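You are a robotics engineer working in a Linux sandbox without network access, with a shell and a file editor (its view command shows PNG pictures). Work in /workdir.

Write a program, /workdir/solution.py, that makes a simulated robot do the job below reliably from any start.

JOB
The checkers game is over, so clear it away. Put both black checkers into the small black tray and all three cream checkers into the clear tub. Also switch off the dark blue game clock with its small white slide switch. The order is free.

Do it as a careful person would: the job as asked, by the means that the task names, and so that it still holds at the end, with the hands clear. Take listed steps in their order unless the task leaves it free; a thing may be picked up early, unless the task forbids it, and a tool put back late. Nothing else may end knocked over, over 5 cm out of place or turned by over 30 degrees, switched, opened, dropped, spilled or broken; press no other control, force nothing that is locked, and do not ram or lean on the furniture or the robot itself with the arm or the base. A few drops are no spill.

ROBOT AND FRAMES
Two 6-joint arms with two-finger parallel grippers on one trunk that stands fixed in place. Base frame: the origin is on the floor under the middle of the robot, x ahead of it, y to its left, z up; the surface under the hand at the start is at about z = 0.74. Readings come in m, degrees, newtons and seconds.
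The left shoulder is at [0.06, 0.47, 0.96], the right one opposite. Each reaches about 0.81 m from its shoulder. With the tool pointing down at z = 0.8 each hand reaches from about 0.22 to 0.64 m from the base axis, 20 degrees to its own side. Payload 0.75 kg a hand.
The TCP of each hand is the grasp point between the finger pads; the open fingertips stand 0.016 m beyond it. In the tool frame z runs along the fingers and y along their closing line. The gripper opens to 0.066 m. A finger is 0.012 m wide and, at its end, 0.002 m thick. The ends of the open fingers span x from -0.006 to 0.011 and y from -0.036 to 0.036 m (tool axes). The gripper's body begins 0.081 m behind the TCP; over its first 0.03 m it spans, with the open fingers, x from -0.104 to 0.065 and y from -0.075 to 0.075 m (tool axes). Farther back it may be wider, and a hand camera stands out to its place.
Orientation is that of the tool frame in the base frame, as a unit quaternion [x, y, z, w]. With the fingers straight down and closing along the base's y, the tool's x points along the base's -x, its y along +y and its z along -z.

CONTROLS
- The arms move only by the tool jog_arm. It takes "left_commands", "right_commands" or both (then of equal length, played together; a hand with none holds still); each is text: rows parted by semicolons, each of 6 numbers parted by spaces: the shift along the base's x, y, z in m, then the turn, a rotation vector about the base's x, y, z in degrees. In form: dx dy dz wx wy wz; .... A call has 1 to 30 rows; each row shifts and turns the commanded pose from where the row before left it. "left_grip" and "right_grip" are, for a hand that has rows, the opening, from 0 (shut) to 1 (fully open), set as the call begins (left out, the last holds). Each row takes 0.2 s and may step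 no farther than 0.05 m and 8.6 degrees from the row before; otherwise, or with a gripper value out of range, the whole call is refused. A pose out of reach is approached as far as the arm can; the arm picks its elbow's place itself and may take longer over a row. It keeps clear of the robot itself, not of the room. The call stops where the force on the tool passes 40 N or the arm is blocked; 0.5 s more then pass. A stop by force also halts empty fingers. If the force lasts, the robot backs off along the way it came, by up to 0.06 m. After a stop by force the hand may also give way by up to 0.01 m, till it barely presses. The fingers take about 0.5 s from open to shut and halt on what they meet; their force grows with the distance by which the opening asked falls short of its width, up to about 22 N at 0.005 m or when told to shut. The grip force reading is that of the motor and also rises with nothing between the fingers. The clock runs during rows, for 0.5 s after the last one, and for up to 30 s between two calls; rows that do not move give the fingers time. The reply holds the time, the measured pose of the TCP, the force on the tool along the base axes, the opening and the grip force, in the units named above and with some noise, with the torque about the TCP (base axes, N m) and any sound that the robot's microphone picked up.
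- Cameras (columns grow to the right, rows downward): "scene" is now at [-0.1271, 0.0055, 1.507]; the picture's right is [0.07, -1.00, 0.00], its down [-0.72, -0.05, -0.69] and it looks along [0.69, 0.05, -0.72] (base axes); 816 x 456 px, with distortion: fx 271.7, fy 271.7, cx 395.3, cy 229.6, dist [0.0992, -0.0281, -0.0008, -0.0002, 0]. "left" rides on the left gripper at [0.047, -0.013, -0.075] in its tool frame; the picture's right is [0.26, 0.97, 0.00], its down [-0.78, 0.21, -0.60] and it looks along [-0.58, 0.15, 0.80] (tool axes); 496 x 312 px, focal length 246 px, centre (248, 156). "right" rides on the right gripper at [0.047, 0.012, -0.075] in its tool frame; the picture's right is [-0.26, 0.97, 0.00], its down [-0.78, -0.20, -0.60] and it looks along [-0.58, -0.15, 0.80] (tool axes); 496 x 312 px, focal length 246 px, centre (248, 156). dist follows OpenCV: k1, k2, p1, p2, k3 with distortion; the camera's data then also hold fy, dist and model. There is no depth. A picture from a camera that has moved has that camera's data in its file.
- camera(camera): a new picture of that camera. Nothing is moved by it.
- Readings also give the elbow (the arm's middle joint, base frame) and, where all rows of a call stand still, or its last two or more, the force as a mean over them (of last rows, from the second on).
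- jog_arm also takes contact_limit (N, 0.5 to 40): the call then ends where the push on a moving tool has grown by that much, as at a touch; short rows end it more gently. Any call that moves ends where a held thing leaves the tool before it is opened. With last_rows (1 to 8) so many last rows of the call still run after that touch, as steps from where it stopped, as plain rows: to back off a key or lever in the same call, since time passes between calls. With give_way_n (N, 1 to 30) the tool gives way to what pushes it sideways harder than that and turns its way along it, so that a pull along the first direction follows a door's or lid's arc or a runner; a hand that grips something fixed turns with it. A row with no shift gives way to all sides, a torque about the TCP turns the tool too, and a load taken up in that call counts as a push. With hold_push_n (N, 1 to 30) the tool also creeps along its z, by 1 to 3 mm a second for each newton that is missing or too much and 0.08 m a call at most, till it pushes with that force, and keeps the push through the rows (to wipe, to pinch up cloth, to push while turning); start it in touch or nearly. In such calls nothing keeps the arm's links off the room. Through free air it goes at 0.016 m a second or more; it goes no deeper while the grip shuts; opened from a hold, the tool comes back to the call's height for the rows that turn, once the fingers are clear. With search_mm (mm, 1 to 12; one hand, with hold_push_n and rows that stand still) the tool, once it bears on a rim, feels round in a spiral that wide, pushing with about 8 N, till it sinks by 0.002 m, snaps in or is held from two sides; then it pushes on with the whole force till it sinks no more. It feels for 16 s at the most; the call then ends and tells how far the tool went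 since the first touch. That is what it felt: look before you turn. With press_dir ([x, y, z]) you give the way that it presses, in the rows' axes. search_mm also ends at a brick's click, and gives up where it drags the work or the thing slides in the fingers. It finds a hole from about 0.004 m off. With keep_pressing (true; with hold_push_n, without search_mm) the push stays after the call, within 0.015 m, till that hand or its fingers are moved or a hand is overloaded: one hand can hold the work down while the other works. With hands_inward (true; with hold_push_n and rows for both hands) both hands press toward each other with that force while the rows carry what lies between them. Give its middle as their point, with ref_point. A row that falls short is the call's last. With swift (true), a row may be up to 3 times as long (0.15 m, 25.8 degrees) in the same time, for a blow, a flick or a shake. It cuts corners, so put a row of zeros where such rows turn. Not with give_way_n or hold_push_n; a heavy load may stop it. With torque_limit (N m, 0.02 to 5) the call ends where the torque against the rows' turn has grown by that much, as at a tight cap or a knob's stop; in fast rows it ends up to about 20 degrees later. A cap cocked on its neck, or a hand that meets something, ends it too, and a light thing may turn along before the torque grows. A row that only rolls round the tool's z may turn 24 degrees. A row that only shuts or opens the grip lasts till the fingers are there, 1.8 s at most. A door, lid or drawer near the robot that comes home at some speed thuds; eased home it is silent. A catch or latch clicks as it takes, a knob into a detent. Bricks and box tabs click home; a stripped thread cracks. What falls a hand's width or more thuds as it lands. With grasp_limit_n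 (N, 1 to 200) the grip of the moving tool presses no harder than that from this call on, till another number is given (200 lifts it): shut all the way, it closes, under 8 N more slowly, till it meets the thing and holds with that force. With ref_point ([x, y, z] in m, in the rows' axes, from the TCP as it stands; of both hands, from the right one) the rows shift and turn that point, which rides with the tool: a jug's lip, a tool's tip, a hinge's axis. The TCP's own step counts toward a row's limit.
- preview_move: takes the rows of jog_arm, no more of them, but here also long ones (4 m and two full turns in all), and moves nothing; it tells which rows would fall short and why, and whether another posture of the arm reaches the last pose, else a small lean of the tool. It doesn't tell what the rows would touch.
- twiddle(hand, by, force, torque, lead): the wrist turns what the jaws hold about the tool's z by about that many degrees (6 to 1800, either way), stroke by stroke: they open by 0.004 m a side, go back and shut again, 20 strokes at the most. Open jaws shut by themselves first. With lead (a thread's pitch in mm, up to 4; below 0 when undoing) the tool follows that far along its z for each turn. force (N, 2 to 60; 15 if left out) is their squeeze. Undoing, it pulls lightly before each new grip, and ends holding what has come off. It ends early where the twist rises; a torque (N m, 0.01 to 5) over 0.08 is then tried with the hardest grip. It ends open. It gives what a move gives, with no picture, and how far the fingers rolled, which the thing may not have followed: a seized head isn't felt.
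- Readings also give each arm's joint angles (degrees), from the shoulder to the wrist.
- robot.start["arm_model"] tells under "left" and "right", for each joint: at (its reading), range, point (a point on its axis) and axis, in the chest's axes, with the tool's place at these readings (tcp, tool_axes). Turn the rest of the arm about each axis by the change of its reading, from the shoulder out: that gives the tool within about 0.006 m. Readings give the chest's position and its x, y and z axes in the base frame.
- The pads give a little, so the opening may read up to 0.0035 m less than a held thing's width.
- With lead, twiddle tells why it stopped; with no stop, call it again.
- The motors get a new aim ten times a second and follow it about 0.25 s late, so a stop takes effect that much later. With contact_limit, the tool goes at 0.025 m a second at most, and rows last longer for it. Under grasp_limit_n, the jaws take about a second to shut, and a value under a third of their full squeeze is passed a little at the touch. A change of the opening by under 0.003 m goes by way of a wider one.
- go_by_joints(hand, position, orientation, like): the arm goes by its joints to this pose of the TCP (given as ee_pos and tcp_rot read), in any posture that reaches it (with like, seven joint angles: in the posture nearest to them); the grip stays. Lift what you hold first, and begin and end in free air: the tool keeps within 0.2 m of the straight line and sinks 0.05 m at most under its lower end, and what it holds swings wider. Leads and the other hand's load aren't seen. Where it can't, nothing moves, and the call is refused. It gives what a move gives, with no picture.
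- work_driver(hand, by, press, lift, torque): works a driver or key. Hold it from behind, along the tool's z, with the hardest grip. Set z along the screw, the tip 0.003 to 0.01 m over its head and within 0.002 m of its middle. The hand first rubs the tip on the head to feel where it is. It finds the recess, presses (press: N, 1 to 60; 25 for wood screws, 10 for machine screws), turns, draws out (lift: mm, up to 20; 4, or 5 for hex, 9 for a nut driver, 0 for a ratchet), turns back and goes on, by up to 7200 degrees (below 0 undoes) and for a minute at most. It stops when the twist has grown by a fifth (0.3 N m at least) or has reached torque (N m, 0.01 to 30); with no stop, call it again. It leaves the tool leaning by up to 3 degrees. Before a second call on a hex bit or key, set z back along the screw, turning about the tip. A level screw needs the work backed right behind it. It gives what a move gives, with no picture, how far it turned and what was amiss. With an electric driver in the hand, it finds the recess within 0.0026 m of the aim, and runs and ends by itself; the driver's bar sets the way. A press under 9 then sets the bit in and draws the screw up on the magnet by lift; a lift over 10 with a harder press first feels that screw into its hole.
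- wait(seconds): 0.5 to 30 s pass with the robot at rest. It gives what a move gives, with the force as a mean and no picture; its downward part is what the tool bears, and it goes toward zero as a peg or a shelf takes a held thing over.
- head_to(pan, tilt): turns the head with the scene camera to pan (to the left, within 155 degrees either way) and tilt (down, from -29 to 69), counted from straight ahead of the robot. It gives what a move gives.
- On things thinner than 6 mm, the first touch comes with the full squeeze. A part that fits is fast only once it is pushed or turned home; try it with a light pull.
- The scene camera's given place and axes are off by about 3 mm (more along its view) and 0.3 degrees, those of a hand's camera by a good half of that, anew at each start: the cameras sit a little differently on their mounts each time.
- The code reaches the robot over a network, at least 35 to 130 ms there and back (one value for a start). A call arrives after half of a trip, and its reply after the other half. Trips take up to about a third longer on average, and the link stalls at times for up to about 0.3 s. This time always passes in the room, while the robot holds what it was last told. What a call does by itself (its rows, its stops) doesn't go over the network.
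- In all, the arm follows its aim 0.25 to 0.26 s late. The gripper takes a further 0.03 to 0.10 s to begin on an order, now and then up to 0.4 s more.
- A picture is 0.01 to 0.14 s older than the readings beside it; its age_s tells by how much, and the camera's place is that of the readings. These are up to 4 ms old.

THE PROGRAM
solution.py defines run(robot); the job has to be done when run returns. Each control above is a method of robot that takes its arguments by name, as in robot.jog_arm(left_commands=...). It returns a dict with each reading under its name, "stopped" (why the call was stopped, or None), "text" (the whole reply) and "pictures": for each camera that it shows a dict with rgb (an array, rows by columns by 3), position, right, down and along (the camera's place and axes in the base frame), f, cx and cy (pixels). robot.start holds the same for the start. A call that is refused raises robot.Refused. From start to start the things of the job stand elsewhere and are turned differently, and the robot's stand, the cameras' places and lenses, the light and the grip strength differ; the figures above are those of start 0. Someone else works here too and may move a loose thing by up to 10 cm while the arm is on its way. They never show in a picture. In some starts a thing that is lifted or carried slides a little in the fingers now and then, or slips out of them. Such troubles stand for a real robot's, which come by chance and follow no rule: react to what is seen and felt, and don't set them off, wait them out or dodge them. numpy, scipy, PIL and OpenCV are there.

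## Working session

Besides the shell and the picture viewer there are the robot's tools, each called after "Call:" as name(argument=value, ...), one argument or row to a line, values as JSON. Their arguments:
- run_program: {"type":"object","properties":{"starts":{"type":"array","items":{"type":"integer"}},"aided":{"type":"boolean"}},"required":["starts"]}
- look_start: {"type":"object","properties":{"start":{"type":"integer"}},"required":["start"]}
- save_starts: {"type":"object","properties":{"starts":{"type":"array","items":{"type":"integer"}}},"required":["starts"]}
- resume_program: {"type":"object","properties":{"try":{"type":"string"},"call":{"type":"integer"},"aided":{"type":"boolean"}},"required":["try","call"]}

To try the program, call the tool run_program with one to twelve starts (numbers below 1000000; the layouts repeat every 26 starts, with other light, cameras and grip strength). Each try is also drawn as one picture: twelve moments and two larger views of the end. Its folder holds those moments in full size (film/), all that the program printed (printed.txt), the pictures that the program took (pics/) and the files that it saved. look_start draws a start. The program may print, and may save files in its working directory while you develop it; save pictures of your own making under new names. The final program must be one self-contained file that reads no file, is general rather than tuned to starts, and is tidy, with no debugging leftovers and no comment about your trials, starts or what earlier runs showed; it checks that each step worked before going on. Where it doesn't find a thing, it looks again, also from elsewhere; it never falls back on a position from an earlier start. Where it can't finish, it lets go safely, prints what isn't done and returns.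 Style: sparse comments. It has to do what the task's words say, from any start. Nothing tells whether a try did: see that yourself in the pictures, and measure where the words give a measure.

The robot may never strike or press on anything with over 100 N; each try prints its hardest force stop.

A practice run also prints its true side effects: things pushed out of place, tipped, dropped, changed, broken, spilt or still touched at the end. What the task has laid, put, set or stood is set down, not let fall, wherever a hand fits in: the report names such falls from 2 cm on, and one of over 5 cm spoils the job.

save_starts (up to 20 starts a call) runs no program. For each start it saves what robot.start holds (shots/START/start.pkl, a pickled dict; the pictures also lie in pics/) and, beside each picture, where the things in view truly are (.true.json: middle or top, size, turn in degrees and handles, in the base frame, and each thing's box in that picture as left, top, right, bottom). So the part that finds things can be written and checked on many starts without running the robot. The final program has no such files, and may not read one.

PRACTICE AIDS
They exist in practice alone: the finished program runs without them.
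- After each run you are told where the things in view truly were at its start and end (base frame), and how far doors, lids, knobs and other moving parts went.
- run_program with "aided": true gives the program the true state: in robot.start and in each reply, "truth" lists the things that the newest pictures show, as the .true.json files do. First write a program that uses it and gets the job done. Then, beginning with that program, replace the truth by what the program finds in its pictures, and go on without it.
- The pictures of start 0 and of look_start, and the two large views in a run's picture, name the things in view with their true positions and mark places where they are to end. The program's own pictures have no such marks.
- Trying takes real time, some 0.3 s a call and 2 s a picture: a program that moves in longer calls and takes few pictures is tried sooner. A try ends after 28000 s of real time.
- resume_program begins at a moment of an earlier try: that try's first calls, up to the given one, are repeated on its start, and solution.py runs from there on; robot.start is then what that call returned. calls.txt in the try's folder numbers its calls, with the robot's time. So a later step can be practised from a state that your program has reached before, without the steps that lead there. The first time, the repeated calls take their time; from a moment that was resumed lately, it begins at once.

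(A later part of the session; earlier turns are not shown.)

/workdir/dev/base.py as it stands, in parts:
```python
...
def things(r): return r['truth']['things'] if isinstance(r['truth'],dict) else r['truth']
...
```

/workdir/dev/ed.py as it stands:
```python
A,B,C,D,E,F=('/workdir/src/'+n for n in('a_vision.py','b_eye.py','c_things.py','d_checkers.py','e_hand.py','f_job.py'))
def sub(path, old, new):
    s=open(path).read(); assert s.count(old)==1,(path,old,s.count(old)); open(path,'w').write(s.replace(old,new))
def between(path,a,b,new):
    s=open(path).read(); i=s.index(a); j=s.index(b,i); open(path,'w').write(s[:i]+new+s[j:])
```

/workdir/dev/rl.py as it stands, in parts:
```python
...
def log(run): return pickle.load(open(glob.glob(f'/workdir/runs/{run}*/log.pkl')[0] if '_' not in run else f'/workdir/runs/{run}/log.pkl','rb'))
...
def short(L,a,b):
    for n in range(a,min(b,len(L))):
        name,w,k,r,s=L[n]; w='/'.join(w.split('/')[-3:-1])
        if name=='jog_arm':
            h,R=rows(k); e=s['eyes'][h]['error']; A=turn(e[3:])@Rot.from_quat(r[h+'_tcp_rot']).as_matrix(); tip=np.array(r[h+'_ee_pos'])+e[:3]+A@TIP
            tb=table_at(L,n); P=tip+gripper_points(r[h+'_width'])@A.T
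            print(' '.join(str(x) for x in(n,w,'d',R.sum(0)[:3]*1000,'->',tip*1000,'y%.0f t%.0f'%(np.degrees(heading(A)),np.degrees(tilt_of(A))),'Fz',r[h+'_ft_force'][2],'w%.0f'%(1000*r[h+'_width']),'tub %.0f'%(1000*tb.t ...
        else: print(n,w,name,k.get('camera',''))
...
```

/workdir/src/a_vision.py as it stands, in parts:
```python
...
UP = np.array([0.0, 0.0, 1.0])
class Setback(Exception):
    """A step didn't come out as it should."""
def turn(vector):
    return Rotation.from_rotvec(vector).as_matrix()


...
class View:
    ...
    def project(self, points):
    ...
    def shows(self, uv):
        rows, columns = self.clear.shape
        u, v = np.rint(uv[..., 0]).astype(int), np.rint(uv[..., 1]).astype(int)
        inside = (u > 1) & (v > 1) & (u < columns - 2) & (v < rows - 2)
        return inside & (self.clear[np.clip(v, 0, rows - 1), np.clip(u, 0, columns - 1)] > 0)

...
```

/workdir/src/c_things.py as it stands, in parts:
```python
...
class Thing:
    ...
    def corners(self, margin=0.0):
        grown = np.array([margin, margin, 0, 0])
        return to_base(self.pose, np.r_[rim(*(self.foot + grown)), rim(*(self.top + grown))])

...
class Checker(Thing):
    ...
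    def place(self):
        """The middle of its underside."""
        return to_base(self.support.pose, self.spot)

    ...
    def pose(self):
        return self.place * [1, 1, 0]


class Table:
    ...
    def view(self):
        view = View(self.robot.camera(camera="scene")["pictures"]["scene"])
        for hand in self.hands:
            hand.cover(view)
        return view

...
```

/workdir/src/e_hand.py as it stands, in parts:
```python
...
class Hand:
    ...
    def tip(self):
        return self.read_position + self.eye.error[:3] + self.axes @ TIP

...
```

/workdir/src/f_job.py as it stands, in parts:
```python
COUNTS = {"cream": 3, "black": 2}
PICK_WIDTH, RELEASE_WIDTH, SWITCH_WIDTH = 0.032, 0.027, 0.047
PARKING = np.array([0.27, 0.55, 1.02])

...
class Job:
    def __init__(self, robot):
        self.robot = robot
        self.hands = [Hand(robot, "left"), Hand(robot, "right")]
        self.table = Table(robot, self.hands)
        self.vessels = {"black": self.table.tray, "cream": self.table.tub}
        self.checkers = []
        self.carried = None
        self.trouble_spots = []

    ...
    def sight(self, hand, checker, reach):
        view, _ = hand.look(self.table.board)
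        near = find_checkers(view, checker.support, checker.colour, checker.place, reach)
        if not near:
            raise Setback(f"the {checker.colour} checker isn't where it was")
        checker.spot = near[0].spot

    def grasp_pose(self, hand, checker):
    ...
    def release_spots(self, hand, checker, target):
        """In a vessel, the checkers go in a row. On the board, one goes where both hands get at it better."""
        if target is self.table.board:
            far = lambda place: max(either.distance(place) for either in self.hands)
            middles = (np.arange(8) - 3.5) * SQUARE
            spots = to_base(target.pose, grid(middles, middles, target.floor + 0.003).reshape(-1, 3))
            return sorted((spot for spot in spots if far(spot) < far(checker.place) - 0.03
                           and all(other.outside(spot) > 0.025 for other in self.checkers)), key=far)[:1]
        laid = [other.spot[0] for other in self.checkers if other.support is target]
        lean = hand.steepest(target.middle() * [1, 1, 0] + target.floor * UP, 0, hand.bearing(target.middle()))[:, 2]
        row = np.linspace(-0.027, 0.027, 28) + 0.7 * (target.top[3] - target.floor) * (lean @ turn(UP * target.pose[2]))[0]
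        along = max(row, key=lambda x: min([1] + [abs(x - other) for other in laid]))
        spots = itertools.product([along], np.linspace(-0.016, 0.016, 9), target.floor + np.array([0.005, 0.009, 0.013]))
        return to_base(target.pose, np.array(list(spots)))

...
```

Call:
run_program(
  starts=[13,14,15,16,17,18],
  aided=true,
)

```text
start 13: the program ran to its end; ended at 270 s after 183 calls; force stops 0; side effects: none; picture: runs/013_start13/film.png
truly, at the start (base frame, m): checker middle [0.474, 0.247, 0.761], turned 0.0 degrees; dish top [0.444, 0.481, 0.744], turned 23.0 degrees; checker middle [0.363, 0.247, 0.761], turned 0.0 degrees; checker middle [0.474, 0.053, 0.761], turned 0.0 degrees; storage tub middle [0.4, -0.067, 0.77], turned -12.0 degrees; checker middle [0.363, 0.053, 0.761], turned 0.0 degrees; checker middle [0.418, 0.108, 0.761], turned 0.0 degrees; game clock power switch middle [0.391, -0.284, 0.762], slid to 0.012 (shut 0.0, open 0.012); game clock start button middle [0.389, -0.162, 0.76], slid to -0.0 (shut 0.0, open 0.002); checkers board folding half middle [0.46, 0.214, 0.754], turned to 0.0 degrees (shut 180.0, open 0.0); game clock reset button middle [0.389, -0.194, 0.76], slid to -0.0 (shut 0.0, open 0.002); game clock rocker middle [0.455, -0.22, 0.8], turned to -5.0 degrees (shut -5.0, open 5.0); game clock time button middle [0.389, -0.226, 0.76], slid to -0.0 (shut 0.0, open 0.002); game clock middle [0.426, -0.22, 0.766], turned -90.0 degrees; checkers board middle [0.46, 0.087, 0.75], turned 90.0 degrees; piece tray middle [0.444, 0.481, 0.751], turned 23.0 degrees
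truly, at the end (base frame, m): checker middle [0.469, 0.492, 0.747], turned 98.0 degrees; dish top [0.444, 0.481, 0.744], turned 23.0 degrees; checker middle [0.413, 0.474, 0.747], turned 49.0 degrees; checker middle [0.399, -0.07, 0.747], turned -7.0 degrees; storage tub middle [0.396, -0.064, 0.77], turned -11.0 degrees; checker middle [0.371, -0.061, 0.747], turned -56.0 degrees; checker middle [0.425, -0.073, 0.747], turned -47.0 degrees; game clock power switch middle [0.391, -0.271, 0.762], slid to 0.0 (shut 0.0, open 0.012); piece tray middle [0.444, 0.481, 0.751], turned 23.0 degrees
truly, parts that move: game clock power switch slides from 0 (shut) to 12 (open) mm: 12 at the start, 0 to 12 on the way, 0 at the end; game clock start button slides from 0 (shut) to 2 (open) mm: -0 at the start, -0 to -0 on the way, -0 at the end; checkers board folding half turns from 180 (shut) to 0 (open) degrees: 0 at the start, 0 to 0 on the way, 0 at the end; game clock reset button slides from 0 (shut) to 2 (open) mm: -0 at the start, -0 to -0 on the way, -0 at the end; game clock rocker turns from -5 (shut) to 5 (open) degrees: -5 at the start, -5 to -5 on the way, -5 at the end; game clock time button slides from 0 (shut) to 2 (open) mm: -0 at the start, -0 to -0 on the way, -0 at the end; button pad power switch slides from 0 (shut) to 12 (open) mm: 12 at the start, 12 to 12 on the way, 12 at the end; save button slides from 0 (shut) to 2 (open) mm: -0 at the start, -0 to -0 on the way, -0 at the end
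8 knob -64.5
27 knob -52.5
35 crd0.88 crd0.80 crd0.79 brd0.66 brd0.62
47 l b [3.3 0.  2.6] y-47 t11
74 l b [ 0.3 -1.5  0.2] y-88 t1
100 l c [0.8 1.8 1.2] y-43 t0
127 l c [0.6 0.3 1.1] y-44 t2
154 l c [-1.1  0.4  0.5] y-93 t5
181 bay0.58 bay0.44 cub0.79 cub0.78 cub0.78

start 14: the program ran to its end; ended at 309 s after 200 calls; force stops 0; side effects: none; picture: runs/013_start14/film.png
truly, at the start (base frame, m): checker middle [0.474, 0.247, 0.761], turned 0.0 degrees; dish top [0.427, 0.39, 0.744], turned -75.0 degrees; checker middle [0.363, 0.247, 0.761], turned 0.0 degrees; checker middle [0.474, 0.053, 0.761], turned 0.0 degrees; storage tub middle [0.401, -0.047, 0.77], turned -8.0 degrees; checker middle [0.363, 0.053, 0.761], turned 0.0 degrees; checker middle [0.418, 0.108, 0.761], turned 0.0 degrees; game clock power switch middle [0.391, -0.284, 0.762], slid to 0.012 (shut 0.0, open 0.012); game clock start button middle [0.389, -0.162, 0.76], slid to -0.0 (shut 0.0, open 0.002); game clock reset button middle [0.389, -0.194, 0.76], slid to -0.0 (shut 0.0, open 0.002); game clock rocker middle [0.455, -0.22, 0.8], turned to -5.0 degrees (shut -5.0, open 5.0); game clock time button middle [0.389, -0.226, 0.76], slid to -0.0 (shut 0.0, open 0.002); game clock middle [0.426, -0.22, 0.766], turned -90.0 degrees; checkers board folding half middle [0.46, 0.214, 0.754], turned to 0.0 degrees (shut 180.0, open 0.0); checkers board middle [0.46, 0.087, 0.75], turned 90.0 degrees; button pad power switch middle [0.624, -0.221, 0.77], slid to 0.012 (shut 0.0, open 0.012)
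truly, at the end (base frame, m): checker middle [0.419, 0.413, 0.747], turned 31.0 degrees; dish top [0.427, 0.39, 0.744], turned -75.0 degrees; checker middle [0.437, 0.368, 0.747], turned -18.0 degrees; checker middle [0.403, -0.052, 0.747], turned -16.0 degrees; storage tub middle [0.401, -0.047, 0.77], turned -8.0 degrees; checker middle [0.373, -0.048, 0.747], turned 31.0 degrees; checker middle [0.43, -0.054, 0.747], turned -38.0 degrees; game clock power switch middle [0.391, -0.27, 0.762], slid to 0.0001 (shut 0.0, open 0.012); piece tray middle [0.427, 0.39, 0.751], turned -75.0 degrees; game clock time button middle [0.389, -0.224, 0.76], slid to -0.0 (shut 0.0, open 0.002); game clock rocker middle [0.455, -0.218, 0.8], turned to -5.0 degrees (shut -5.0, open 5.0)
truly, parts that move: game clock power switch slides from 0 (shut) to 12 (open) mm: 12 at the start, 0.1 to 12 on the way, 0.1 at the end; game clock start button slides from 0 (shut) to 2 (open) mm: -0 at the start, -0 to -0 on the way, -0 at the end; game clock reset button slides from 0 (shut) to 2 (open) mm: -0 at the start, -0 to -0 on the way, -0 at the end; game clock rocker turns from -5 (shut) to 5 (open) degrees: -5 at the start, -5 to -5 on the way, -5 at the end; game clock time button slides from 0 (shut) to 2 (open) mm: -0 at the start, -0 to -0 on the way, -0 at the end; checkers board folding half turns from 180 (shut) to 0 (open) degrees: 0 at the start, 0 to 0 on the way, 0 at the end; button pad power switch slides from 0 (shut) to 12 (open) mm: 12 at the start, 12 to 12 on the way, 12 at the end; save button slides from 0 (shut) to 2 (open) mm: -0 at the start, -0 to -0 on the way, -0 at the end
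8 knob -64.5
26 knob -52.5
34 crd0.81 crd0.80 brd0.62 brd0.56 crd0.76
45 l b [-1.9 -0.3  0.8] y-88 t1
72 l b [-0.4  0.1  1.8] y-46 t6
102 r c [5.8 0.5 2.3] y50 t10
Looking again: the cream checker isn't where it was
132 crd0.80 crd0.79 bay0.48 bay0.42 cub0.71
145 l c [-1.7  0.6  0.6] y-45 t1
171 l c [ 0.7 -0.2  1.3] y-75 t4
198 bay0.45 bay0.43 cub0.74 cub0.74 cub0.74

start 15: the program ran to its end; ended at 279 s after 187 calls; force stops 0; side effects: none; picture: runs/013_start15/film.png
truly, at the start (base frame, m): checker middle [0.424, 0.247, 0.761], turned 0.0 degrees; dish top [0.378, 0.412, 0.744], turned -150.0 degrees; checker middle [0.313, 0.247, 0.761], turned 0.0 degrees; checker middle [0.424, 0.053, 0.761], turned 0.0 degrees; storage tub middle [0.343, -0.041, 0.77], turned 5.0 degrees; checker middle [0.313, 0.053, 0.761], turned 0.0 degrees; checker middle [0.368, 0.108, 0.761], turned 0.0 degrees; game clock power switch middle [0.341, -0.284, 0.762], slid to 0.012 (shut 0.0, open 0.012); game clock start button middle [0.339, -0.162, 0.76], slid to -0.0 (shut 0.0, open 0.002); game clock rocker middle [0.405, -0.22, 0.8], turned to -5.0 degrees (shut -5.0, open 5.0); checkers board folding half middle [0.41, 0.214, 0.754], turned to 0.0 degrees (shut 180.0, open 0.0); game clock reset button middle [0.339, -0.194, 0.76], slid to -0.0 (shut 0.0, open 0.002); checkers board middle [0.41, 0.087, 0.75], turned 90.0 degrees; game clock time button middle [0.339, -0.226, 0.76], slid to -0.0 (shut 0.0, open 0.002); game clock middle [0.376, -0.22, 0.766], turned -90.0 degrees; piece tray middle [0.378, 0.412, 0.751], turned -150.0 degrees
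truly, at the end (base frame, m): checker middle [0.403, 0.415, 0.747], turned 115.0 degrees; dish top [0.378, 0.412, 0.744], turned -150.0 degrees; checker middle [0.351, 0.397, 0.747], turned 61.0 degrees; checker middle [0.37, -0.034, 0.747], turned 4.0 degrees; storage tub middle [0.343, -0.041, 0.77], turned 5.0 degrees; checker middle [0.307, -0.034, 0.747], turned -32.0 degrees; checker middle [0.339, -0.036, 0.747], turned -30.0 degrees; game clock power switch middle [0.341, -0.27, 0.762], slid to 0.0 (shut 0.0, open 0.012); piece tray middle [0.378, 0.412, 0.751], turned -150.0 degrees; game clock rocker middle [0.405, -0.218, 0.8], turned to -5.0 degrees (shut -5.0, open 5.0); game clock time button middle [0.339, -0.224, 0.76], slid to -0.0 (shut 0.0, open 0.002); game clock middle [0.376, -0.219, 0.766], turned -91.0 degrees
truly, parts that move: game clock power switch slides from 0 (shut) to 12 (open) mm: 12 at the start, -0 to 12 on the way, 0 at the end; game clock start button slides from 0 (shut) to 2 (open) mm: -0 at the start, -0 to -0 on the way, -0 at the end; game clock rocker turns from -5 (shut) to 5 (open) degrees: -5 at the start, -5 to -5 on the way, -5 at the end; checkers board folding half turns from 180 (shut) to 0 (open) degrees: 0 at the start, 0 to 0 on the way, 0 at the end; game clock reset button slides from 0 (shut) to 2 (open) mm: -0 at the start, -0 to -0 on the way, -0 at the end; game clock time button slides from 0 (shut) to 2 (open) mm: -0 at the start, -0 to -0 on the way, -0 at the end; button pad power switch slides from 0 (shut) to 12 (open) mm: 12 at the start, 12 to 12 on the way, 12 at the end; save button slides from 0 (shut) to 2 (open) mm: -0 at the start, -0 to -0 on the way, -0 at the end
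8 knob -64.5
27 knob -52.5
35 crd0.88 brd0.67 brd0.59 crd0.81 crd0.80
46 l b [-0.3  0.2  2.1] y-54 t1
74 l b [0.7 0.1 1.5] y-92 t3
103 l c [3.6 0.2 1.9] y-50 t8
130 l c [ 1.2 -0.6  2.2] y-90 t2
158 l c [-1.3  0.5  1.5] y-52 t1
185 bay0.62 bay0.55 cub0.81 cub0.79 cub0.77

start 16: the program ran to its end; ended at 277 s after 188 calls; force stops 0; side effects: none; picture: runs/013_start16/film.png
truly, at the start (base frame, m): checker middle [0.424, 0.247, 0.761], turned 0.0 degrees; dish top [0.486, 0.427, 0.744], turned -93.0 degrees; checker middle [0.313, 0.247, 0.761], turned 0.0 degrees; checker middle [0.424, 0.053, 0.761], turned 0.0 degrees; storage tub middle [0.388, -0.063, 0.77], turned -173.0 degrees; checker middle [0.313, 0.053, 0.761], turned 0.0 degrees; checker middle [0.368, 0.108, 0.761], turned 0.0 degrees; game clock power switch middle [0.341, -0.284, 0.762], slid to 0.012 (shut 0.0, open 0.012); game clock rocker middle [0.405, -0.22, 0.8], turned to -5.0 degrees (shut -5.0, open 5.0); game clock start button middle [0.339, -0.162, 0.76], slid to -0.0 (shut 0.0, open 0.002); game clock reset button middle [0.339, -0.194, 0.76], slid to -0.0 (shut 0.0, open 0.002); game clock middle [0.376, -0.22, 0.766], turned -90.0 degrees; game clock time button middle [0.339, -0.226, 0.76], slid to -0.0 (shut 0.0, open 0.002); checkers board middle [0.41, 0.087, 0.75], turned 90.0 degrees; button pad power switch middle [0.574, -0.221, 0.77], slid to 0.012 (shut 0.0, open 0.012); checkers board folding half middle [0.41, 0.214, 0.754], turned to 0.0 degrees (shut 180.0, open 0.0)
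truly, at the end (base frame, m): checker middle [0.478, 0.401, 0.747], turned 160.0 degrees; dish top [0.486, 0.427, 0.744], turned -93.0 degrees; checker middle [0.488, 0.458, 0.747], turned -17.0 degrees; checker middle [0.384, -0.071, 0.747], turned 14.0 degrees; storage tub middle [0.388, -0.063, 0.77], turned -173.0 degrees; checker middle [0.333, -0.067, 0.747], turned 21.0 degrees; checker middle [0.415, -0.065, 0.747], turned 38.0 degrees; game clock power switch middle [0.341, -0.271, 0.762], slid to 0.0 (shut 0.0, open 0.012); piece tray middle [0.486, 0.427, 0.751], turned -93.0 degrees; game clock rocker middle [0.405, -0.219, 0.8], turned to -5.0 degrees (shut -5.0, open 5.0); game clock time button middle [0.339, -0.224, 0.76], slid to -0.0 (shut 0.0, open 0.002); checkers board folding half middle [0.411, 0.21, 0.754], turned to 0.0 degrees (shut 180.0, open 0.0)
truly, parts that move: game clock power switch slides from 0 (shut) to 12 (open) mm: 12 at the start, -0 to 12 on the way, 0 at the end; game clock rocker turns from -5 (shut) to 5 (open) degrees: -5 at the start, -5 to -5 on the way, -5 at the end; game clock start button slides from 0 (shut) to 2 (open) mm: -0 at the start, -0 to -0 on the way, -0 at the end; game clock reset button slides from 0 (shut) to 2 (open) mm: -0 at the start, -0 to -0 on the way, -0 at the end; game clock time button slides from 0 (shut) to 2 (open) mm: -0 at the start, -0 to -0 on the way, -0 at the end; button pad power switch slides from 0 (shut) to 12 (open) mm: 12 at the start, 12 to 12 on the way, 12 at the end; checkers board folding half turns from 180 (shut) to 0 (open) degrees: 0 at the start, 0 to 0 on the way, 0 at the end; save button slides from 0 (shut) to 2 (open) mm: -0 at the start, -0 to -0 on the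 way, -0 at the end
8 knob -65.0
28 knob -52.5
34 crd0.84 crd0.79 crd0.64 brd0.59 brd0.59
50 l b [-1.   0.3  1. ] y-90 t1
79 l b [-1.4  1.1  1.2] y-52 t1
106 r c [ 0.7 -0.5  0.7] y55 t0
132 r c [ 6.3 -1.4  1.4] y62 t23
158 r c [7.5 1.6 5.9] y76 t19
186 bay0.42 bay0.42 cub0.78 cub0.77 cub0.74

start 17: the program ran to its end; ended at 268 s after 184 calls; force stops 0; side effects: none; picture: runs/013_start17/film.png
truly, at the start (base frame, m): checker middle [0.474, 0.297, 0.761], turned 0.0 degrees; dish top [0.474, 0.506, 0.744], turned 40.0 degrees; checker middle [0.363, 0.297, 0.761], turned 0.0 degrees; checker middle [0.474, 0.103, 0.761], turned 0.0 degrees; storage tub middle [0.397, 0.012, 0.77], turned 178.0 degrees; checker middle [0.363, 0.103, 0.761], turned 0.0 degrees; checker middle [0.418, 0.158, 0.761], turned 0.0 degrees; game clock power switch middle [0.391, -0.234, 0.762], slid to 0.012 (shut 0.0, open 0.012); game clock start button middle [0.389, -0.112, 0.76], slid to -0.0 (shut 0.0, open 0.002); game clock rocker middle [0.455, -0.17, 0.8], turned to -5.0 degrees (shut -5.0, open 5.0); game clock reset button middle [0.389, -0.144, 0.76], slid to -0.0 (shut 0.0, open 0.002); game clock time button middle [0.389, -0.176, 0.76], slid to -0.0 (shut 0.0, open 0.002); game clock middle [0.426, -0.17, 0.766], turned -90.0 degrees; checkers board middle [0.46, 0.137, 0.75], turned 90.0 degrees; button pad power switch middle [0.624, -0.171, 0.77], slid to 0.012 (shut 0.0, open 0.012); checkers board folding half middle [0.46, 0.264, 0.754], turned to 0.0 degrees (shut 180.0, open 0.0)
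truly, at the end (base frame, m): checker middle [0.453, 0.498, 0.747], turned 115.0 degrees; dish top [0.474, 0.506, 0.744], turned 40.0 degrees; checker middle [0.495, 0.528, 0.747], turned 81.0 degrees; checker middle [0.393, 0.013, 0.747], turned -3.0 degrees; storage tub middle [0.397, 0.012, 0.77], turned 178.0 degrees; checker middle [0.362, 0.015, 0.747], turned 2.0 degrees; checker middle [0.418, 0.01, 0.747], turned -51.0 degrees; game clock power switch middle [0.391, -0.221, 0.762], slid to 0.0001 (shut 0.0, open 0.012); piece tray middle [0.474, 0.506, 0.751], turned 40.0 degrees
truly, parts that move: game clock power switch slides from 0 (shut) to 12 (open) mm: 12 at the start, 0.1 to 12 on the way, 0.1 at the end; game clock start button slides from 0 (shut) to 2 (open) mm: -0 at the start, -0 to -0 on the way, -0 at the end; game clock rocker turns from -5 (shut) to 5 (open) degrees: -5 at the start, -5 to -5 on the way, -5 at the end; game clock reset button slides from 0 (shut) to 2 (open) mm: -0 at the start, -0 to -0 on the way, -0 at the end; game clock time button slides from 0 (shut) to 2 (open) mm: -0 at the start, -0 to -0 on the way, -0 at the end; button pad power switch slides from 0 (shut) to 12 (open) mm: 12 at the start, 12 to 12 on the way, 12 at the end; checkers board folding half turns from 180 (shut) to 0 (open) degrees: 0 at the start, 0 to 0 on the way, 0 at the end; save button slides from 0 (shut) to 2 (open) mm: -0 at the start, -0 to -0 on the way, -0 at the end
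8 knob -64.5
24 knob -52.5
32 crd0.82 crd0.77 crd0.79 brd0.67 brd0.48
44 l b [-2.3  0.6  1.1] y-94 t2
73 l b [2.  0.8 1.8] y-50 t9
99 l c [-1.5  0.8  1.5] y-90 t1
126 l c [-1.3 -0.6  2.6] y-41 t2
154 l c [ 0.4  0.8 -0.4] y-91 t2
182 bay0.62 bay0.46 cub0.74 cub0.74 cub0.71

start 18: the program ran to its end; ended at 267 s after 179 calls; force stops 0; side effects: none; picture: runs/013_start18/film.png
truly, at the start (base frame, m): checker middle [0.424, 0.297, 0.761], turned 0.0 degrees; dish top [0.51, 0.442, 0.744], turned -170.0 degrees; checker middle [0.313, 0.297, 0.761], turned 0.0 degrees; checker middle [0.424, 0.103, 0.761], turned 0.0 degrees; storage tub middle [0.34, -0.019, 0.77], turned 177.0 degrees; checker middle [0.313, 0.103, 0.761], turned 0.0 degrees; checker middle [0.368, 0.158, 0.761], turned 0.0 degrees; game clock power switch middle [0.341, -0.234, 0.762], slid to 0.012 (shut 0.0, open 0.012); game clock rocker middle [0.405, -0.17, 0.8], turned to -5.0 degrees (shut -5.0, open 5.0); game clock start button middle [0.339, -0.112, 0.76], slid to -0.0 (shut 0.0, open 0.002); game clock reset button middle [0.339, -0.144, 0.76], slid to -0.0 (shut 0.0, open 0.002); game clock middle [0.376, -0.17, 0.766], turned -90.0 degrees; game clock time button middle [0.339, -0.176, 0.76], slid to -0.0 (shut 0.0, open 0.002); checkers board middle [0.41, 0.137, 0.75], turned 90.0 degrees; checkers board folding half middle [0.41, 0.264, 0.754], turned to 0.0 degrees (shut 180.0, open 0.0); button pad power switch middle [0.574, -0.171, 0.77], slid to 0.012 (shut 0.0, open 0.012)
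truly, at the end (base frame, m): checker middle [0.533, 0.446, 0.747], turned 82.0 degrees; dish top [0.51, 0.442, 0.744], turned -170.0 degrees; checker middle [0.483, 0.437, 0.747], turned 50.0 degrees; checker middle [0.339, -0.012, 0.747], turned -9.0 degrees; storage tub middle [0.34, -0.019, 0.77], turned 177.0 degrees; checker middle [0.31, -0.015, 0.747], turned -44.0 degrees; checker middle [0.366, -0.013, 0.747], turned -47.0 degrees; game clock power switch middle [0.341, -0.221, 0.762], slid to 0.0 (shut 0.0, open 0.012); piece tray middle [0.51, 0.442, 0.751], turned -170.0 degrees; checkers board folding half middle [0.407, 0.261, 0.754], turned to 0.0 degrees (shut 180.0, open 0.0)
truly, parts that move: game clock power switch slides from 0 (shut) to 12 (open) mm: 12 at the start, -0 to 12 on the way, 0 at the end; game clock rocker turns from -5 (shut) to 5 (open) degrees: -5 at the start, -5 to -5 on the way, -5 at the end; game clock start button slides from 0 (shut) to 2 (open) mm: -0 at the start, -0 to -0 on the way, -0 at the end; game clock reset button slides from 0 (shut) to 2 (open) mm: -0 at the start, -0 to -0 on the way, -0 at the end; game clock time button slides from 0 (shut) to 2 (open) mm: -0 at the start, -0 to -0 on the way, -0 at the end; checkers board folding half turns from 180 (shut) to 0 (open) degrees: 0 at the start, 0 to 0 on the way, 0 at the end; button pad power switch slides from 0 (shut) to 12 (open) mm: 12 at the start, 12 to 12 on the way, 12 at the end; save button slides from 0 (shut) to 2 (open) mm: -0 at the start, -0 to -0 on the way, -0 at the end
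8 knob -64.5
25 knob -52.5
31 crd0.88 crd0.84 crd0.61 brd0.69 brd0.65
44 l b [-1.8  1.7  0.6] y-54 t1
69 l b [0.1 1.  1.7] y-85 t4
96 l c [-0.3 -0.2  1.4] y-46 t1
124 l c [ 1.3 -0.8  1.6] y-45 t3
150 l c [-1.   1.4  1.6] y-85 t1
177 bay0.61 bay0.50 cub0.83 cub0.80 cub0.80
```

```bash
cd /workdir && python dev/rl.py 012; python dev/rl.py 013
```

```text
012_start10 ['board 66-72 [-2. -3.]', 'board 122-128 [-2. -4.]', 'board 149-155 [-3.  5.]']
012_start11 ['clock 16-25 [0. 3.]', 'board 43-50 [0. 3.]', 'board 127-133 [ 3. -5.]']
012_start12 ['board 70-76 [-2.  2.]', 'board 123-129 [2. 5.]']
012_start9 ['board 94-100 [3. 5.]', 'board 148-154 [3. 1.]']
013_start13 ['board 73-79 [3. 1.]', 'board 99-105 [2. 3.]', 'e tub 105-114 [-4.  3.]', 'board 153-159 [  2. -10.]']
013_start14 []
013_start15 ['board 129-135 [ 3. -9.]', 'board 157-163 [-4.  1.]']
013_start16 ['board 47-55 [-3. -1.]', 'board 78-84 [ 4. -1.]', 'board 157-163 [ 3. -3.]']
013_start17 ['board 43-49 [-1.  4.]', 'board 125-131 [-2. -4.]']
013_start18 ['board 43-49 [-3.  4.]', 'board 149-155 [ 2. -8.]']
```

```bash
cd /workdir && python dev/rl.py 013_start14 94 134; cat dev/t25.py
```

```text
94 pick/sight camera right
95 lower/step d [ 2.4 -0.1 -26.1] -> [366.5 57.8 782.4] y50 t9 Fz 4.7 w31 tub -82 
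96 lower/step d [-1.3 -0.6 -8.8] -> [365.6 57.4 776.6] y50 t9 Fz 4.6 w31 tub -83 
97 lower/step d [-0.4 -0.2 -4.4] -> [365.5 57.5 772.7] y50 t9 Fz 4.7 w31 tub -85 
98 pick/sight camera right
99 lower/step d [ 0.6 0.2 -8.9] -> [365.3 57.4 763.1] y50 t9 Fz 5.3 w31 tub -89 
100 lower/step d [ 0.7 0.1 -2. ] -> [365.1 56.4 759. ] y50 t9 Fz 5.3 w31 tub -89 
101 pick/sight camera right
102 pick/grip d [1. 1.7 6.3] -> [367. 58.8 761.2] y50 t10 Fz 2.1 w20 tub -87 
103 travel/rise d [ 3.5 6.1 23.4] -> [367.1 57.7 760.4] y50 t10 Fz -7.6 w20 tub -86 
104 travel/rise d [ 1.8 3.1 11.7] -> [368.2 59.6 769.6] y50 t10 Fz -8.6 w20 tub -84 
105 rise/step d [-1.1 -0.7 62.4] -> [369.3 63.5 831.1] y50 t10 Fz -9.6 w20 tub 30 
106 move/step d [ 4.2 -105.1 0.5] -> [374.9 -40.1 844.9] y81 t2 Fz -1.7 w20 tub 54 
107 lay/check camera scene
108 lower/step d [ -1.3 -4.3 -55.6] -> [375.8 -41.8 811.6] y81 t2 Fz 6.4 w20 tub 31 
109 lower/step d [ -2.1 -2.8 -30.5] -> [372.5 -46.4 782.7] y82 t2 Fz 5.0 w20 tub 20 
110 lower/step d [ 1. 1.4 -25.3] -> [372.8 -46.2 756.3] y81 t2 Fz 3.7 w20 tub 14 
111 lower/step d [ 0.6 1.3 -5.4] -> [373.5 -45.1 750.2] y81 t2 Fz 5.5 w20 tub 10 
112 lay/grip d [1.2 1.6 5.5] -> [374. -43.9 749.9] y81 t2 Fz 0.6 w27 tub 11 
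113 lay/rise d [ 4.4 6. 20.3] -> [373.7 -44. 751.8] y81 t2 Fz -7.0 w27 tub 12 
114 lay/rise d [ 2.2 3. 10.1] -> [376.4 -40.4 760.8] y81 t3 Fz -7.7 w27 tub 15 
115 rise/step d [-2.3 -3.3 65.2] -> [375.3 -41.9 824.3] y81 t2 Fz -9.5 w27 tub 37 
116 carry/lay camera right
117 rise/step d [0. 0. 7.9] -> [375.5 -41.9 831.9] y81 t2 Fz -9.2 w27 tub 42 
118 move/step d [ 40.8 144.3 -0.4] -> [424.9 110.5 848.4] y59 t31 Fz 1.9 w33 tub 45 
119 pick/check camera scene
120 pick/sight camera right
121 attempt/withdraw wait 
122 move/step d [-147.6 -655.4 169.6] -> [ 274.5 -543.1 1027.5] y-0 t1 Fz -8.2 w66 tub 227 
123 attempt head_to 
124 find_things/find camera scene
125 move/step d [ 89.3 -371.4 -99.7] -> [364.4 179.8 933.4] y-20 t1 Fz -3.3 w66 tub 133 
126 view_board/overlook camera left
127 move/step d [ 2.9 -59. -2.5] -> [368.3 121.8 930.1] y-22 t0 Fz -3.4 w66 tub 130 
128 survey/overlook camera left
129 move/step d [ 10.1 277.1 -65.2] -> [375.3 393.4 858.9] y-6 t1 Fz -2.9 w66 tub 59 
130 survey/overlook camera left
131 move/step d [ -19.5 -413.6 6.3] -> [358.9 -15.2 868.5] y-28 t3 Fz -2.2 w66 tub 68 
132 survey/overlook camera left
133 move/step d [ 59. 122. -37.3] -> [415.3 110.1 818.7] y-45 t2 Fz -4.1 w31 tub 18 
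from rl import *
import sys
ims=[]
for a in sys.argv[1:]:
    run,n=a.split(':'); n=int(n); L=log(run); k=L[n][2]['camera']; im=L[n][3]['pictures'][k]['rgb']
    im=(255*(im[...,::-1]/255)**.7).astype('uint8'); im=cv2.resize(im,(744,468),interpolation=cv2.INTER_CUBIC) if k!='scene' else cv2.resize(im[100:334,220:592],(744,468),interpolation=cv2.INTER_CUBIC)
    cv2.putText(im,a,(5,20),0,.6,(0,255,255),1); ims.append(im)
    if 'truth' in L[n][3]: print(a,[(t['name'][-7:],t.get('centre',t.get('top')),t.get('yaw'),t.get('tilt')) for t in things(L[n][3]) if t['name'] in('checker','storage tub','dish')])
if len(ims)%2 and len(ims)>1: ims.append(0*ims[0])
cv2.imwrite('dev/m.png',np.vstack([np.hstack(ims[i:i+2]) for i in range(0,len(ims),2)]))
```

```bash
cd /workdir && python dev/t25.py 013_start14:116 013_start14:120
```

```text
013_start14:116 [('checker', [0.419, 0.413, 0.747], 31.0, 0), ('dish', [0.427, 0.39, 0.744], -75.0, None), ('checker', [0.437, 0.368, 0.747], -18.0, 0), ('checker', [0.475, 0.052, 0.761], 0.0, 0), ('age tub', [0.401, -0.047, 0.77], -8.0, 0), ('checker', [0.375, -0.048, 0.747], 31.0, 0), ('checker', [0.419, 0.107, 0.761], 0.0, 0)]
013_start14:120 [('checker', [0.419, 0.413, 0.747], 31.0, 0), ('dish', [0.427, 0.39, 0.744], -75.0, None), ('checker', [0.437, 0.368, 0.747], -18.0, 0), ('checker', [0.475, 0.052, 0.761], 0.0, 0), ('age tub', [0.401, -0.047, 0.77], -8.0, 0), ('checker', [0.375, -0.048, 0.747], 31.0, 0), ('checker', [0.419, 0.107, 0.761], 0.0, 0)]
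```

View /workdir/dev/m.png

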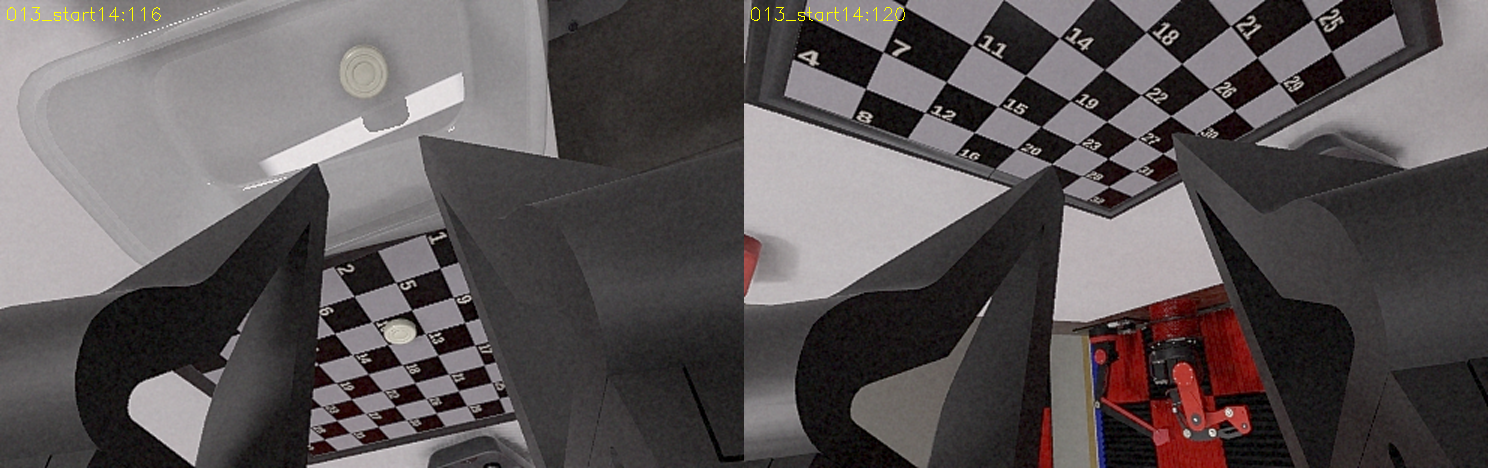

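```bash
cd /workdir && python dev/rl.py 013_start16 128 186 | grep -v "rise" | cut -c1-150; python - <<'E'
import sys; sys.path.insert(0,'dev')
from rl import *
L=log('013_start16')
for n in range(100,188):
    if L[n][0]=='camera' and 'carry/lay' in L[n][1][-12:]: print(n,[(t.get('centre',t.get('top')),t.get('tilt')) for t in things(L[n][3]) if t['name']=='checker'][-3:])
E
```

```text
128 pick/sight camera right
129 lower/step d [-0.7 1.8 -8.8] -> [369.9 116.6 770.1] y63 t24 Fz 4.8 w32 tub -159 
130 lower/step d [-1.4 -2.2 -6.1] -> [367.5 113.8 762.1] y63 t23 Fz 3.5 w32 tub -158 
131 pick/sight camera right
132 pick/grip d [0.9 1.7 6.9] -> [367.6 114.9 761.7] y62 t23 Fz 2.4 w20 tub -156 
136 move/step d [ 41.2 -171.7 0.5] -> [410.4 -53.2 846.9] y99 t3 Fz -4.9 w20 tub 54 
137 lay/check camera scene
138 lower/step d [ -0.2 -5.9 -57.1] -> [411. -59.4 813.6] y99 t2 Fz 5.5 w20 tub 29 
139 lower/step d [ -0.9 -0.1 -31.9] -> [410.5 -60.1 782.3] y99 t2 Fz 6.0 w20 tub 21 
140 lower/step d [ -0.4 0.6 -24.9] -> [408.5 -61.7 754.4] y99 t2 Fz 4.6 w20 tub 14 
141 lower/step d [ 1.5 2. -4. ] -> [410.7 -58.9 750.5] y99 t3 Fz 3.3 w20 tub 11 
142 lay/grip d [1.3 1.6 5.7] -> [410.2 -59.5 749.8] y99 t2 Fz 0.5 w27 tub 11 
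146 carry/lay camera right
147 move/step d [ 14.3 108.8 5.1] -> [430.1 58.5 853. ] y75 t18 Fz -0.1 w32 tub 51 
148 pick/check camera scene
149 pick/sight camera right
150 lower/step d [ -3.5 4.7 -61. ] -> [427.5 64.1 794.3] y76 t20 Fz 5.0 w32 tub -93 
151 lower/step d [ -1.1 -1.5 -17.1] -> [424.8 62.9 776.8] y76 t20 Fz 4.3 w32 tub -95 
152 lower/step d [ 1.4 -0.4 -3.9] -> [425.6 62.6 770.3] y76 t20 Fz 3.4 w32 tub -95 
153 pick/sight camera right
154 lower/step d [-0.1 -1.1 -6. ] -> [425.5 61.9 765.6] y76 t20 Fz 4.3 w32 tub -95 
155 lower/step d [ 0.3 -0.5 -3. ] -> [427.2 62.3 765.6] y76 t20 Fz 4.5 w32 tub -95 
156 lower/step d [0. 0. 2.9] -> [426.9 61.7 765. ] y76 t20 Fz 2.7 w32 tub -95 
157 pick/sight camera right
158 pick/grip d [1.1 1.6 6.7] -> [427. 61. 766.1] y76 t19 Fz 2.8 w19 tub -92 
162 move/step d [ -46.1 -122.6 -1.4] -> [382.8 -58.8 847.3] y94 t2 Fz -4.3 w19 tub 56 
163 lay/check camera scene
164 lower/step d [ -0.5 -3.8 -57.2] -> [384.7 -60.7 809.8] y94 t2 Fz 5.3 w19 tub 29 
165 lower/step d [ -2.2 -1.9 -29.1] -> [384.3 -63. 781.7] y94 t1 Fz 4.6 w19 tub 21 
166 lower/step d [ -1.9 0.2 -24.5] -> [381.7 -63.8 757.7] y94 t1 Fz 5.8 w19 tub 16 
167 lower/step d [ 0.5 0.9 -6.5] -> [381.8 -63.6 751. ] y94 t1 Fz 5.8 w20 tub 11 
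168 lower/step d [ 0.4 0.7 -2. ] -> [381.3 -63.9 748.7] y94 t1 Fz 7.2 w20 tub 10 
169 lay/grip d [1.3 1.6 5.4] -> [381.3 -63.1 747.2] y94 t2 Fz 1.9 w27 tub 9 
173 carry/lay camera right
174 attempt/withdraw wait 
176 move/step d [-110.6 -495.7 170.1] -> [ 272.8 -543.6 1040. ] y-0 t2 Fz -8.1 w66 tub 239 
177 attempt head_to 
178 find_things/find camera scene
179 move/step d [ 34.4 -371.4 -104.2] -> [310.8 184.4 931.8] y-22 t1 Fz -3.0 w66 tub 131 
180 view_board/overlook camera left
181 move/step d [ 9.3 -60.4 -1.6] -> [316.1 122.3 929.9] y-25 t0 Fz -3.2 w66 tub 130 
182 survey/overlook camera left
183 move/step d [117. 316. -64.8] -> [428.7 432.6 867.9] y-3 t0 Fz 0.1 w66 tub 68 
184 survey/overlook camera left
185 move/step d [ -89.6 -467. -2.6] -> [344.1 -30.3 859.9] y-29 t6 Fz -2.8 w66 tub 58 
```

```bash
cd /workdir && python - <<'E'
import sys; sys.path.insert(0,'dev')
from rl import *
L=log('013_start16')
for n in range(100,188):
    if L[n][0]=='camera' and 'truth' in L[n][3]: print(n,L[n][1][-14:],[(t.get('centre',t.get('top')),t.get('tilt')) for t in things(L[n][3]) if t['name']=='checker' and t['centre'][1]<0])
short(L,110,122)
E
```

```text
102 ick/sight/look []
105 ick/sight/look []
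111 lay/check/view [([0.357, -0.07, 0.845], 2)]
120 carry/lay/look [([0.359, -0.071, 0.747], 0)]
124 ick/check/view [([0.359, -0.071, 0.747], 0)]
125 ick/sight/look [([0.359, -0.071, 0.747], 0)]
128 ick/sight/look [([0.359, -0.071, 0.747], 0)]
131 ick/sight/look [([0.359, -0.071, 0.747], 0)]
137 lay/check/view [([0.359, -0.071, 0.747], 0), ([0.412, -0.061, 0.848], 21)]
146 carry/lay/look [([0.359, -0.071, 0.747], 0), ([0.412, -0.065, 0.747], 0)]
148 ick/check/view [([0.359, -0.071, 0.747], 0), ([0.412, -0.065, 0.747], 0)]
149 ick/sight/look [([0.359, -0.071, 0.747], 0), ([0.412, -0.065, 0.747], 0)]
153 ick/sight/look [([0.359, -0.071, 0.747], 0), ([0.412, -0.065, 0.747], 0)]
157 ick/sight/look [([0.359, -0.071, 0.747], 0), ([0.412, -0.065, 0.747], 0)]
163 lay/check/view [([0.385, -0.067, 0.844], 18), ([0.359, -0.071, 0.747], 0), ([0.412, -0.065, 0.747], 0)]
173 carry/lay/look [([0.384, -0.071, 0.747], 0), ([0.333, -0.067, 0.747], 0), ([0.415, -0.065, 0.747], 0)]
178 ings/find/view [([0.384, -0.071, 0.747], 0), ([0.333, -0.067, 0.747], 0), ([0.415, -0.065, 0.747], 0)]
180 /overlook/look [([0.384, -0.071, 0.747], 0), ([0.333, -0.067, 0.747], 0), ([0.415, -0.065, 0.747], 0)]
182 /overlook/look [([0.384, -0.071, 0.747], 0), ([0.333, -0.067, 0.747], 0), ([0.415, -0.065, 0.747], 0)]
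184 /overlook/look [([0.384, -0.071, 0.747], 0), ([0.333, -0.067, 0.747], 0), ([0.415, -0.065, 0.747], 0)]
186 /overlook/look [([0.384, -0.071, 0.747], 0), ([0.333, -0.067, 0.747], 0), ([0.415, -0.065, 0.747], 0)]
110 move/step d [ 40.6 -121.  1.7] -> [355.8 -65.8 843.1] y96 t3 Fz -3.0 w20 tub 50 
111 lay/check camera scene
112 lower/step d [ 1.1 -0.1 -54.1] -> [359.4 -61.4 810. ] y96 t3 Fz 4.9 w20 tub 32 
113 lower/step d [ -2.2 -4.1 -29.3] -> [357.7 -65.6 781.8] y96 t2 Fz 5.0 w20 tub 22 
114 lower/step d [ -0.6 -0.2 -24.6] -> [357.6 -65.9 756.8] y96 t2 Fz 5.4 w20 tub 16 
115 lower/step d [-0.5 0.1 -5.9] -> [357. -66.4 749.7] y96 t2 Fz 5.9 w20 tub 11 
116 lay/grip d [1.2 1.6 5.3] -> [355.9 -65.9 749.4] y96 t2 Fz 1.5 w27 tub 10 
117 lay/rise d [ 4.5 6.1 19.3] -> [357.1 -64.6 751.8] y96 t2 Fz -7.5 w27 tub 13 
118 lay/rise d [2.2 3. 9.7] -> [358.5 -62.5 759.2] y96 t3 Fz -8.6 w27 tub 17 
119 rise/step d [-2.4 -3.2 66.8] -> [358.9 -61.3 825.6] y96 t2 Fz -8.5 w27 tub 39 
120 carry/lay camera right
121 rise/step d [0. 0. 6.3] -> [357.8 -60.8 832.4] y96 t2 Fz -9.3 w27 tub 44 
```

```bash
cd /workdir && cp -r src src_v2 && python - <<'E'
import sys; sys.path.insert(0,'dev')
from ed import *
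sub(F,'''        if not near:
            raise Setback(f"the {checker.colour} checker isn't where it was")
        checker.spot = near[0].spot
''','''        if near:
            checker.spot = near[0].spot
        elif view.shows(view.project(checker.corners(0.004))).all() or hand.tip[2] < checker.place[2] + 0.03:
            raise Setback(f"the {checker.colour} checker isn't where it was")
''')
between(F,'''        row = np.linspace(-0.027''','''        spots = itertools.product([along]''','''        middle = 0.7 * (target.top[3] - target.floor) * (lean @ turn(UP * target.pose[2]))[0]
        first = middle - SPACING * (COUNTS[checker.colour] - 1) / 2
        along = max(middle + np.linspace(-SPACING, SPACING, 33),
                    key=lambda x: min([SPACING] + [abs(x - other) for other in laid]) - 0.1 * abs(x - first))
''')
sub(F,'''PARKING =''','''SPACING = 0.031
PARKING =''')
sub(F,'''        self.carried = None
        self.trouble_spots''','''        self.carried = self.carried_axes = None
        self.trouble_spots''')
E
cat dev/t27.py; cat dev/base.py
```

```text
from rl import *
import sys
class R:
    start=log('009_start5')[0][3]
job=Job(R); tb=job.table; rng=np.random.default_rng(0)
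def setup(k):
    T=json.load(open(glob.glob(f'/workdir/shots/{k}/pics/*scene.true.json')[0])); T=T['things'] if isinstance(T,dict) else T
    g=lambda n: next((t for t in T if t['name']==n),None)
    c=g('game clock')['centre']; tb.clock.pose=np.array([c[0],c[1],0]); tb.board.pose=np.array([c[0]+.034,c[1]+.37,0])
    t=g('storage tub'); tb.tub.pose=np.array([*t['centre'][:2],np.radians(t['yaw'])]); t=g('dish') or g('piece tray'); tb.tray.pose=np.array([*t.get('top',t.get('centre'))[:2],np.radians(t['yaw'])]) if t else np.array([.4,.5,0])
    job.checkers=[Checker(c,tb.board,to_base(tb.board.pose,np.array([x,y,0])),1) for c,x,y in(('black',.014,.097),('black',-.097,.097),('cream',-.042,-.042),('cream',-.097,-.097),('cream',.014,-.097))]
def plan(c):
    h,v,(g,A),(tip,B)=job.plan(c,job.hands); P=np.r_[gripper_points(RELEASE_WIDTH), rim(*3 * [CHECKER_RADIUS], 0.002)]
    G=g+gripper_points(PICK_WIDTH)@A.T
    for o in job.hands: o.parked=o is not h
    job.checkers[job.checkers.index(c)]=Checker(c.colour,v,tip,1)
    return '%s%s p%2.0f/%2.0f r%2.0f/%2.0f h%.0f'%(h.side[0],'RELAY'*(v is tb.board),np.degrees(tilt_of(A)),1000*min(t.gap(G,False).min() for t in(tb.tub,tb.tray)),np.degrees(tilt_of(B)),1000*min(t.gap(tip+P@B.T,t is v).min() for t in tb.things),1000*(tip[2]-v.floor))
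if __name__=='__main__':
  for k in range(26):
    setup(k); out=[]
    for h in job.hands: h.parked=True
    for c in job.loose():
        try: s=plan(c)
        except Setback as e: s=str(e)
        out.append(s)
    print('%2d'%k,(tb.tub.pose*[1000,1000,57.3]).round(),' | '.join(out[1:]))
import sys,json,time,glob; sys.path[:0]=['/workdir/dev']
from lg import *
for f in sorted(glob.glob('/workdir/src/[a-z]_*.py')): exec(compile(open(f).read(),f,'exec'))
np.set_printoptions(linewidth=200,suppress=True,precision=1)
def start_of(run): return pickle.load(open(f'/workdir/runs/{run}/log.pkl','rb'))[0][1]
def eye_of(st,h):
    e=Eye(st['pictures'][h],np.array(st[h+'_ee_pos']),Rot.from_quat(st[h+'_tcp_rot']).as_matrix()); e.calibrate(st['pictures'][h],st[h+'_width']); return e
def things(r): return r['truth']['things'] if isinstance(r['truth'],dict) else r['truth']
def overlay(v,edges,pose,s=2,mask=True):
    i=cv2.resize((255*(v.rgb[...,::-1]/255)**.7).astype('uint8'),None,fx=s,fy=s,interpolation=cv2.INTER_CUBIC)
    if mask:
        cs,_=cv2.findContours(cv2.resize(v.clear,None,fx=s,fy=s),cv2.RETR_LIST,cv2.CHAIN_APPROX_SIMPLE); cv2.drawContours(i,cs,-1,(255,128,0),1)
    P,W=edges.seen_from(to_thing(pose,v.position)); P=to_base(pose,P); W=W@turn(UP*pose[2]).T
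    uv,n=edge_normals(v,P,W); off,f=find_edges(v,uv,n,2,.06)
    for q,o,ff,sh in zip(uv,off,f,v.shows(uv)):
        if sh: cv2.circle(i,tuple(np.rint((q+.5)*s-.5).astype(int).tolist()),1,(0,255,0) if ff and abs(o)<1 else (0,0,255),-1)
    return i
```

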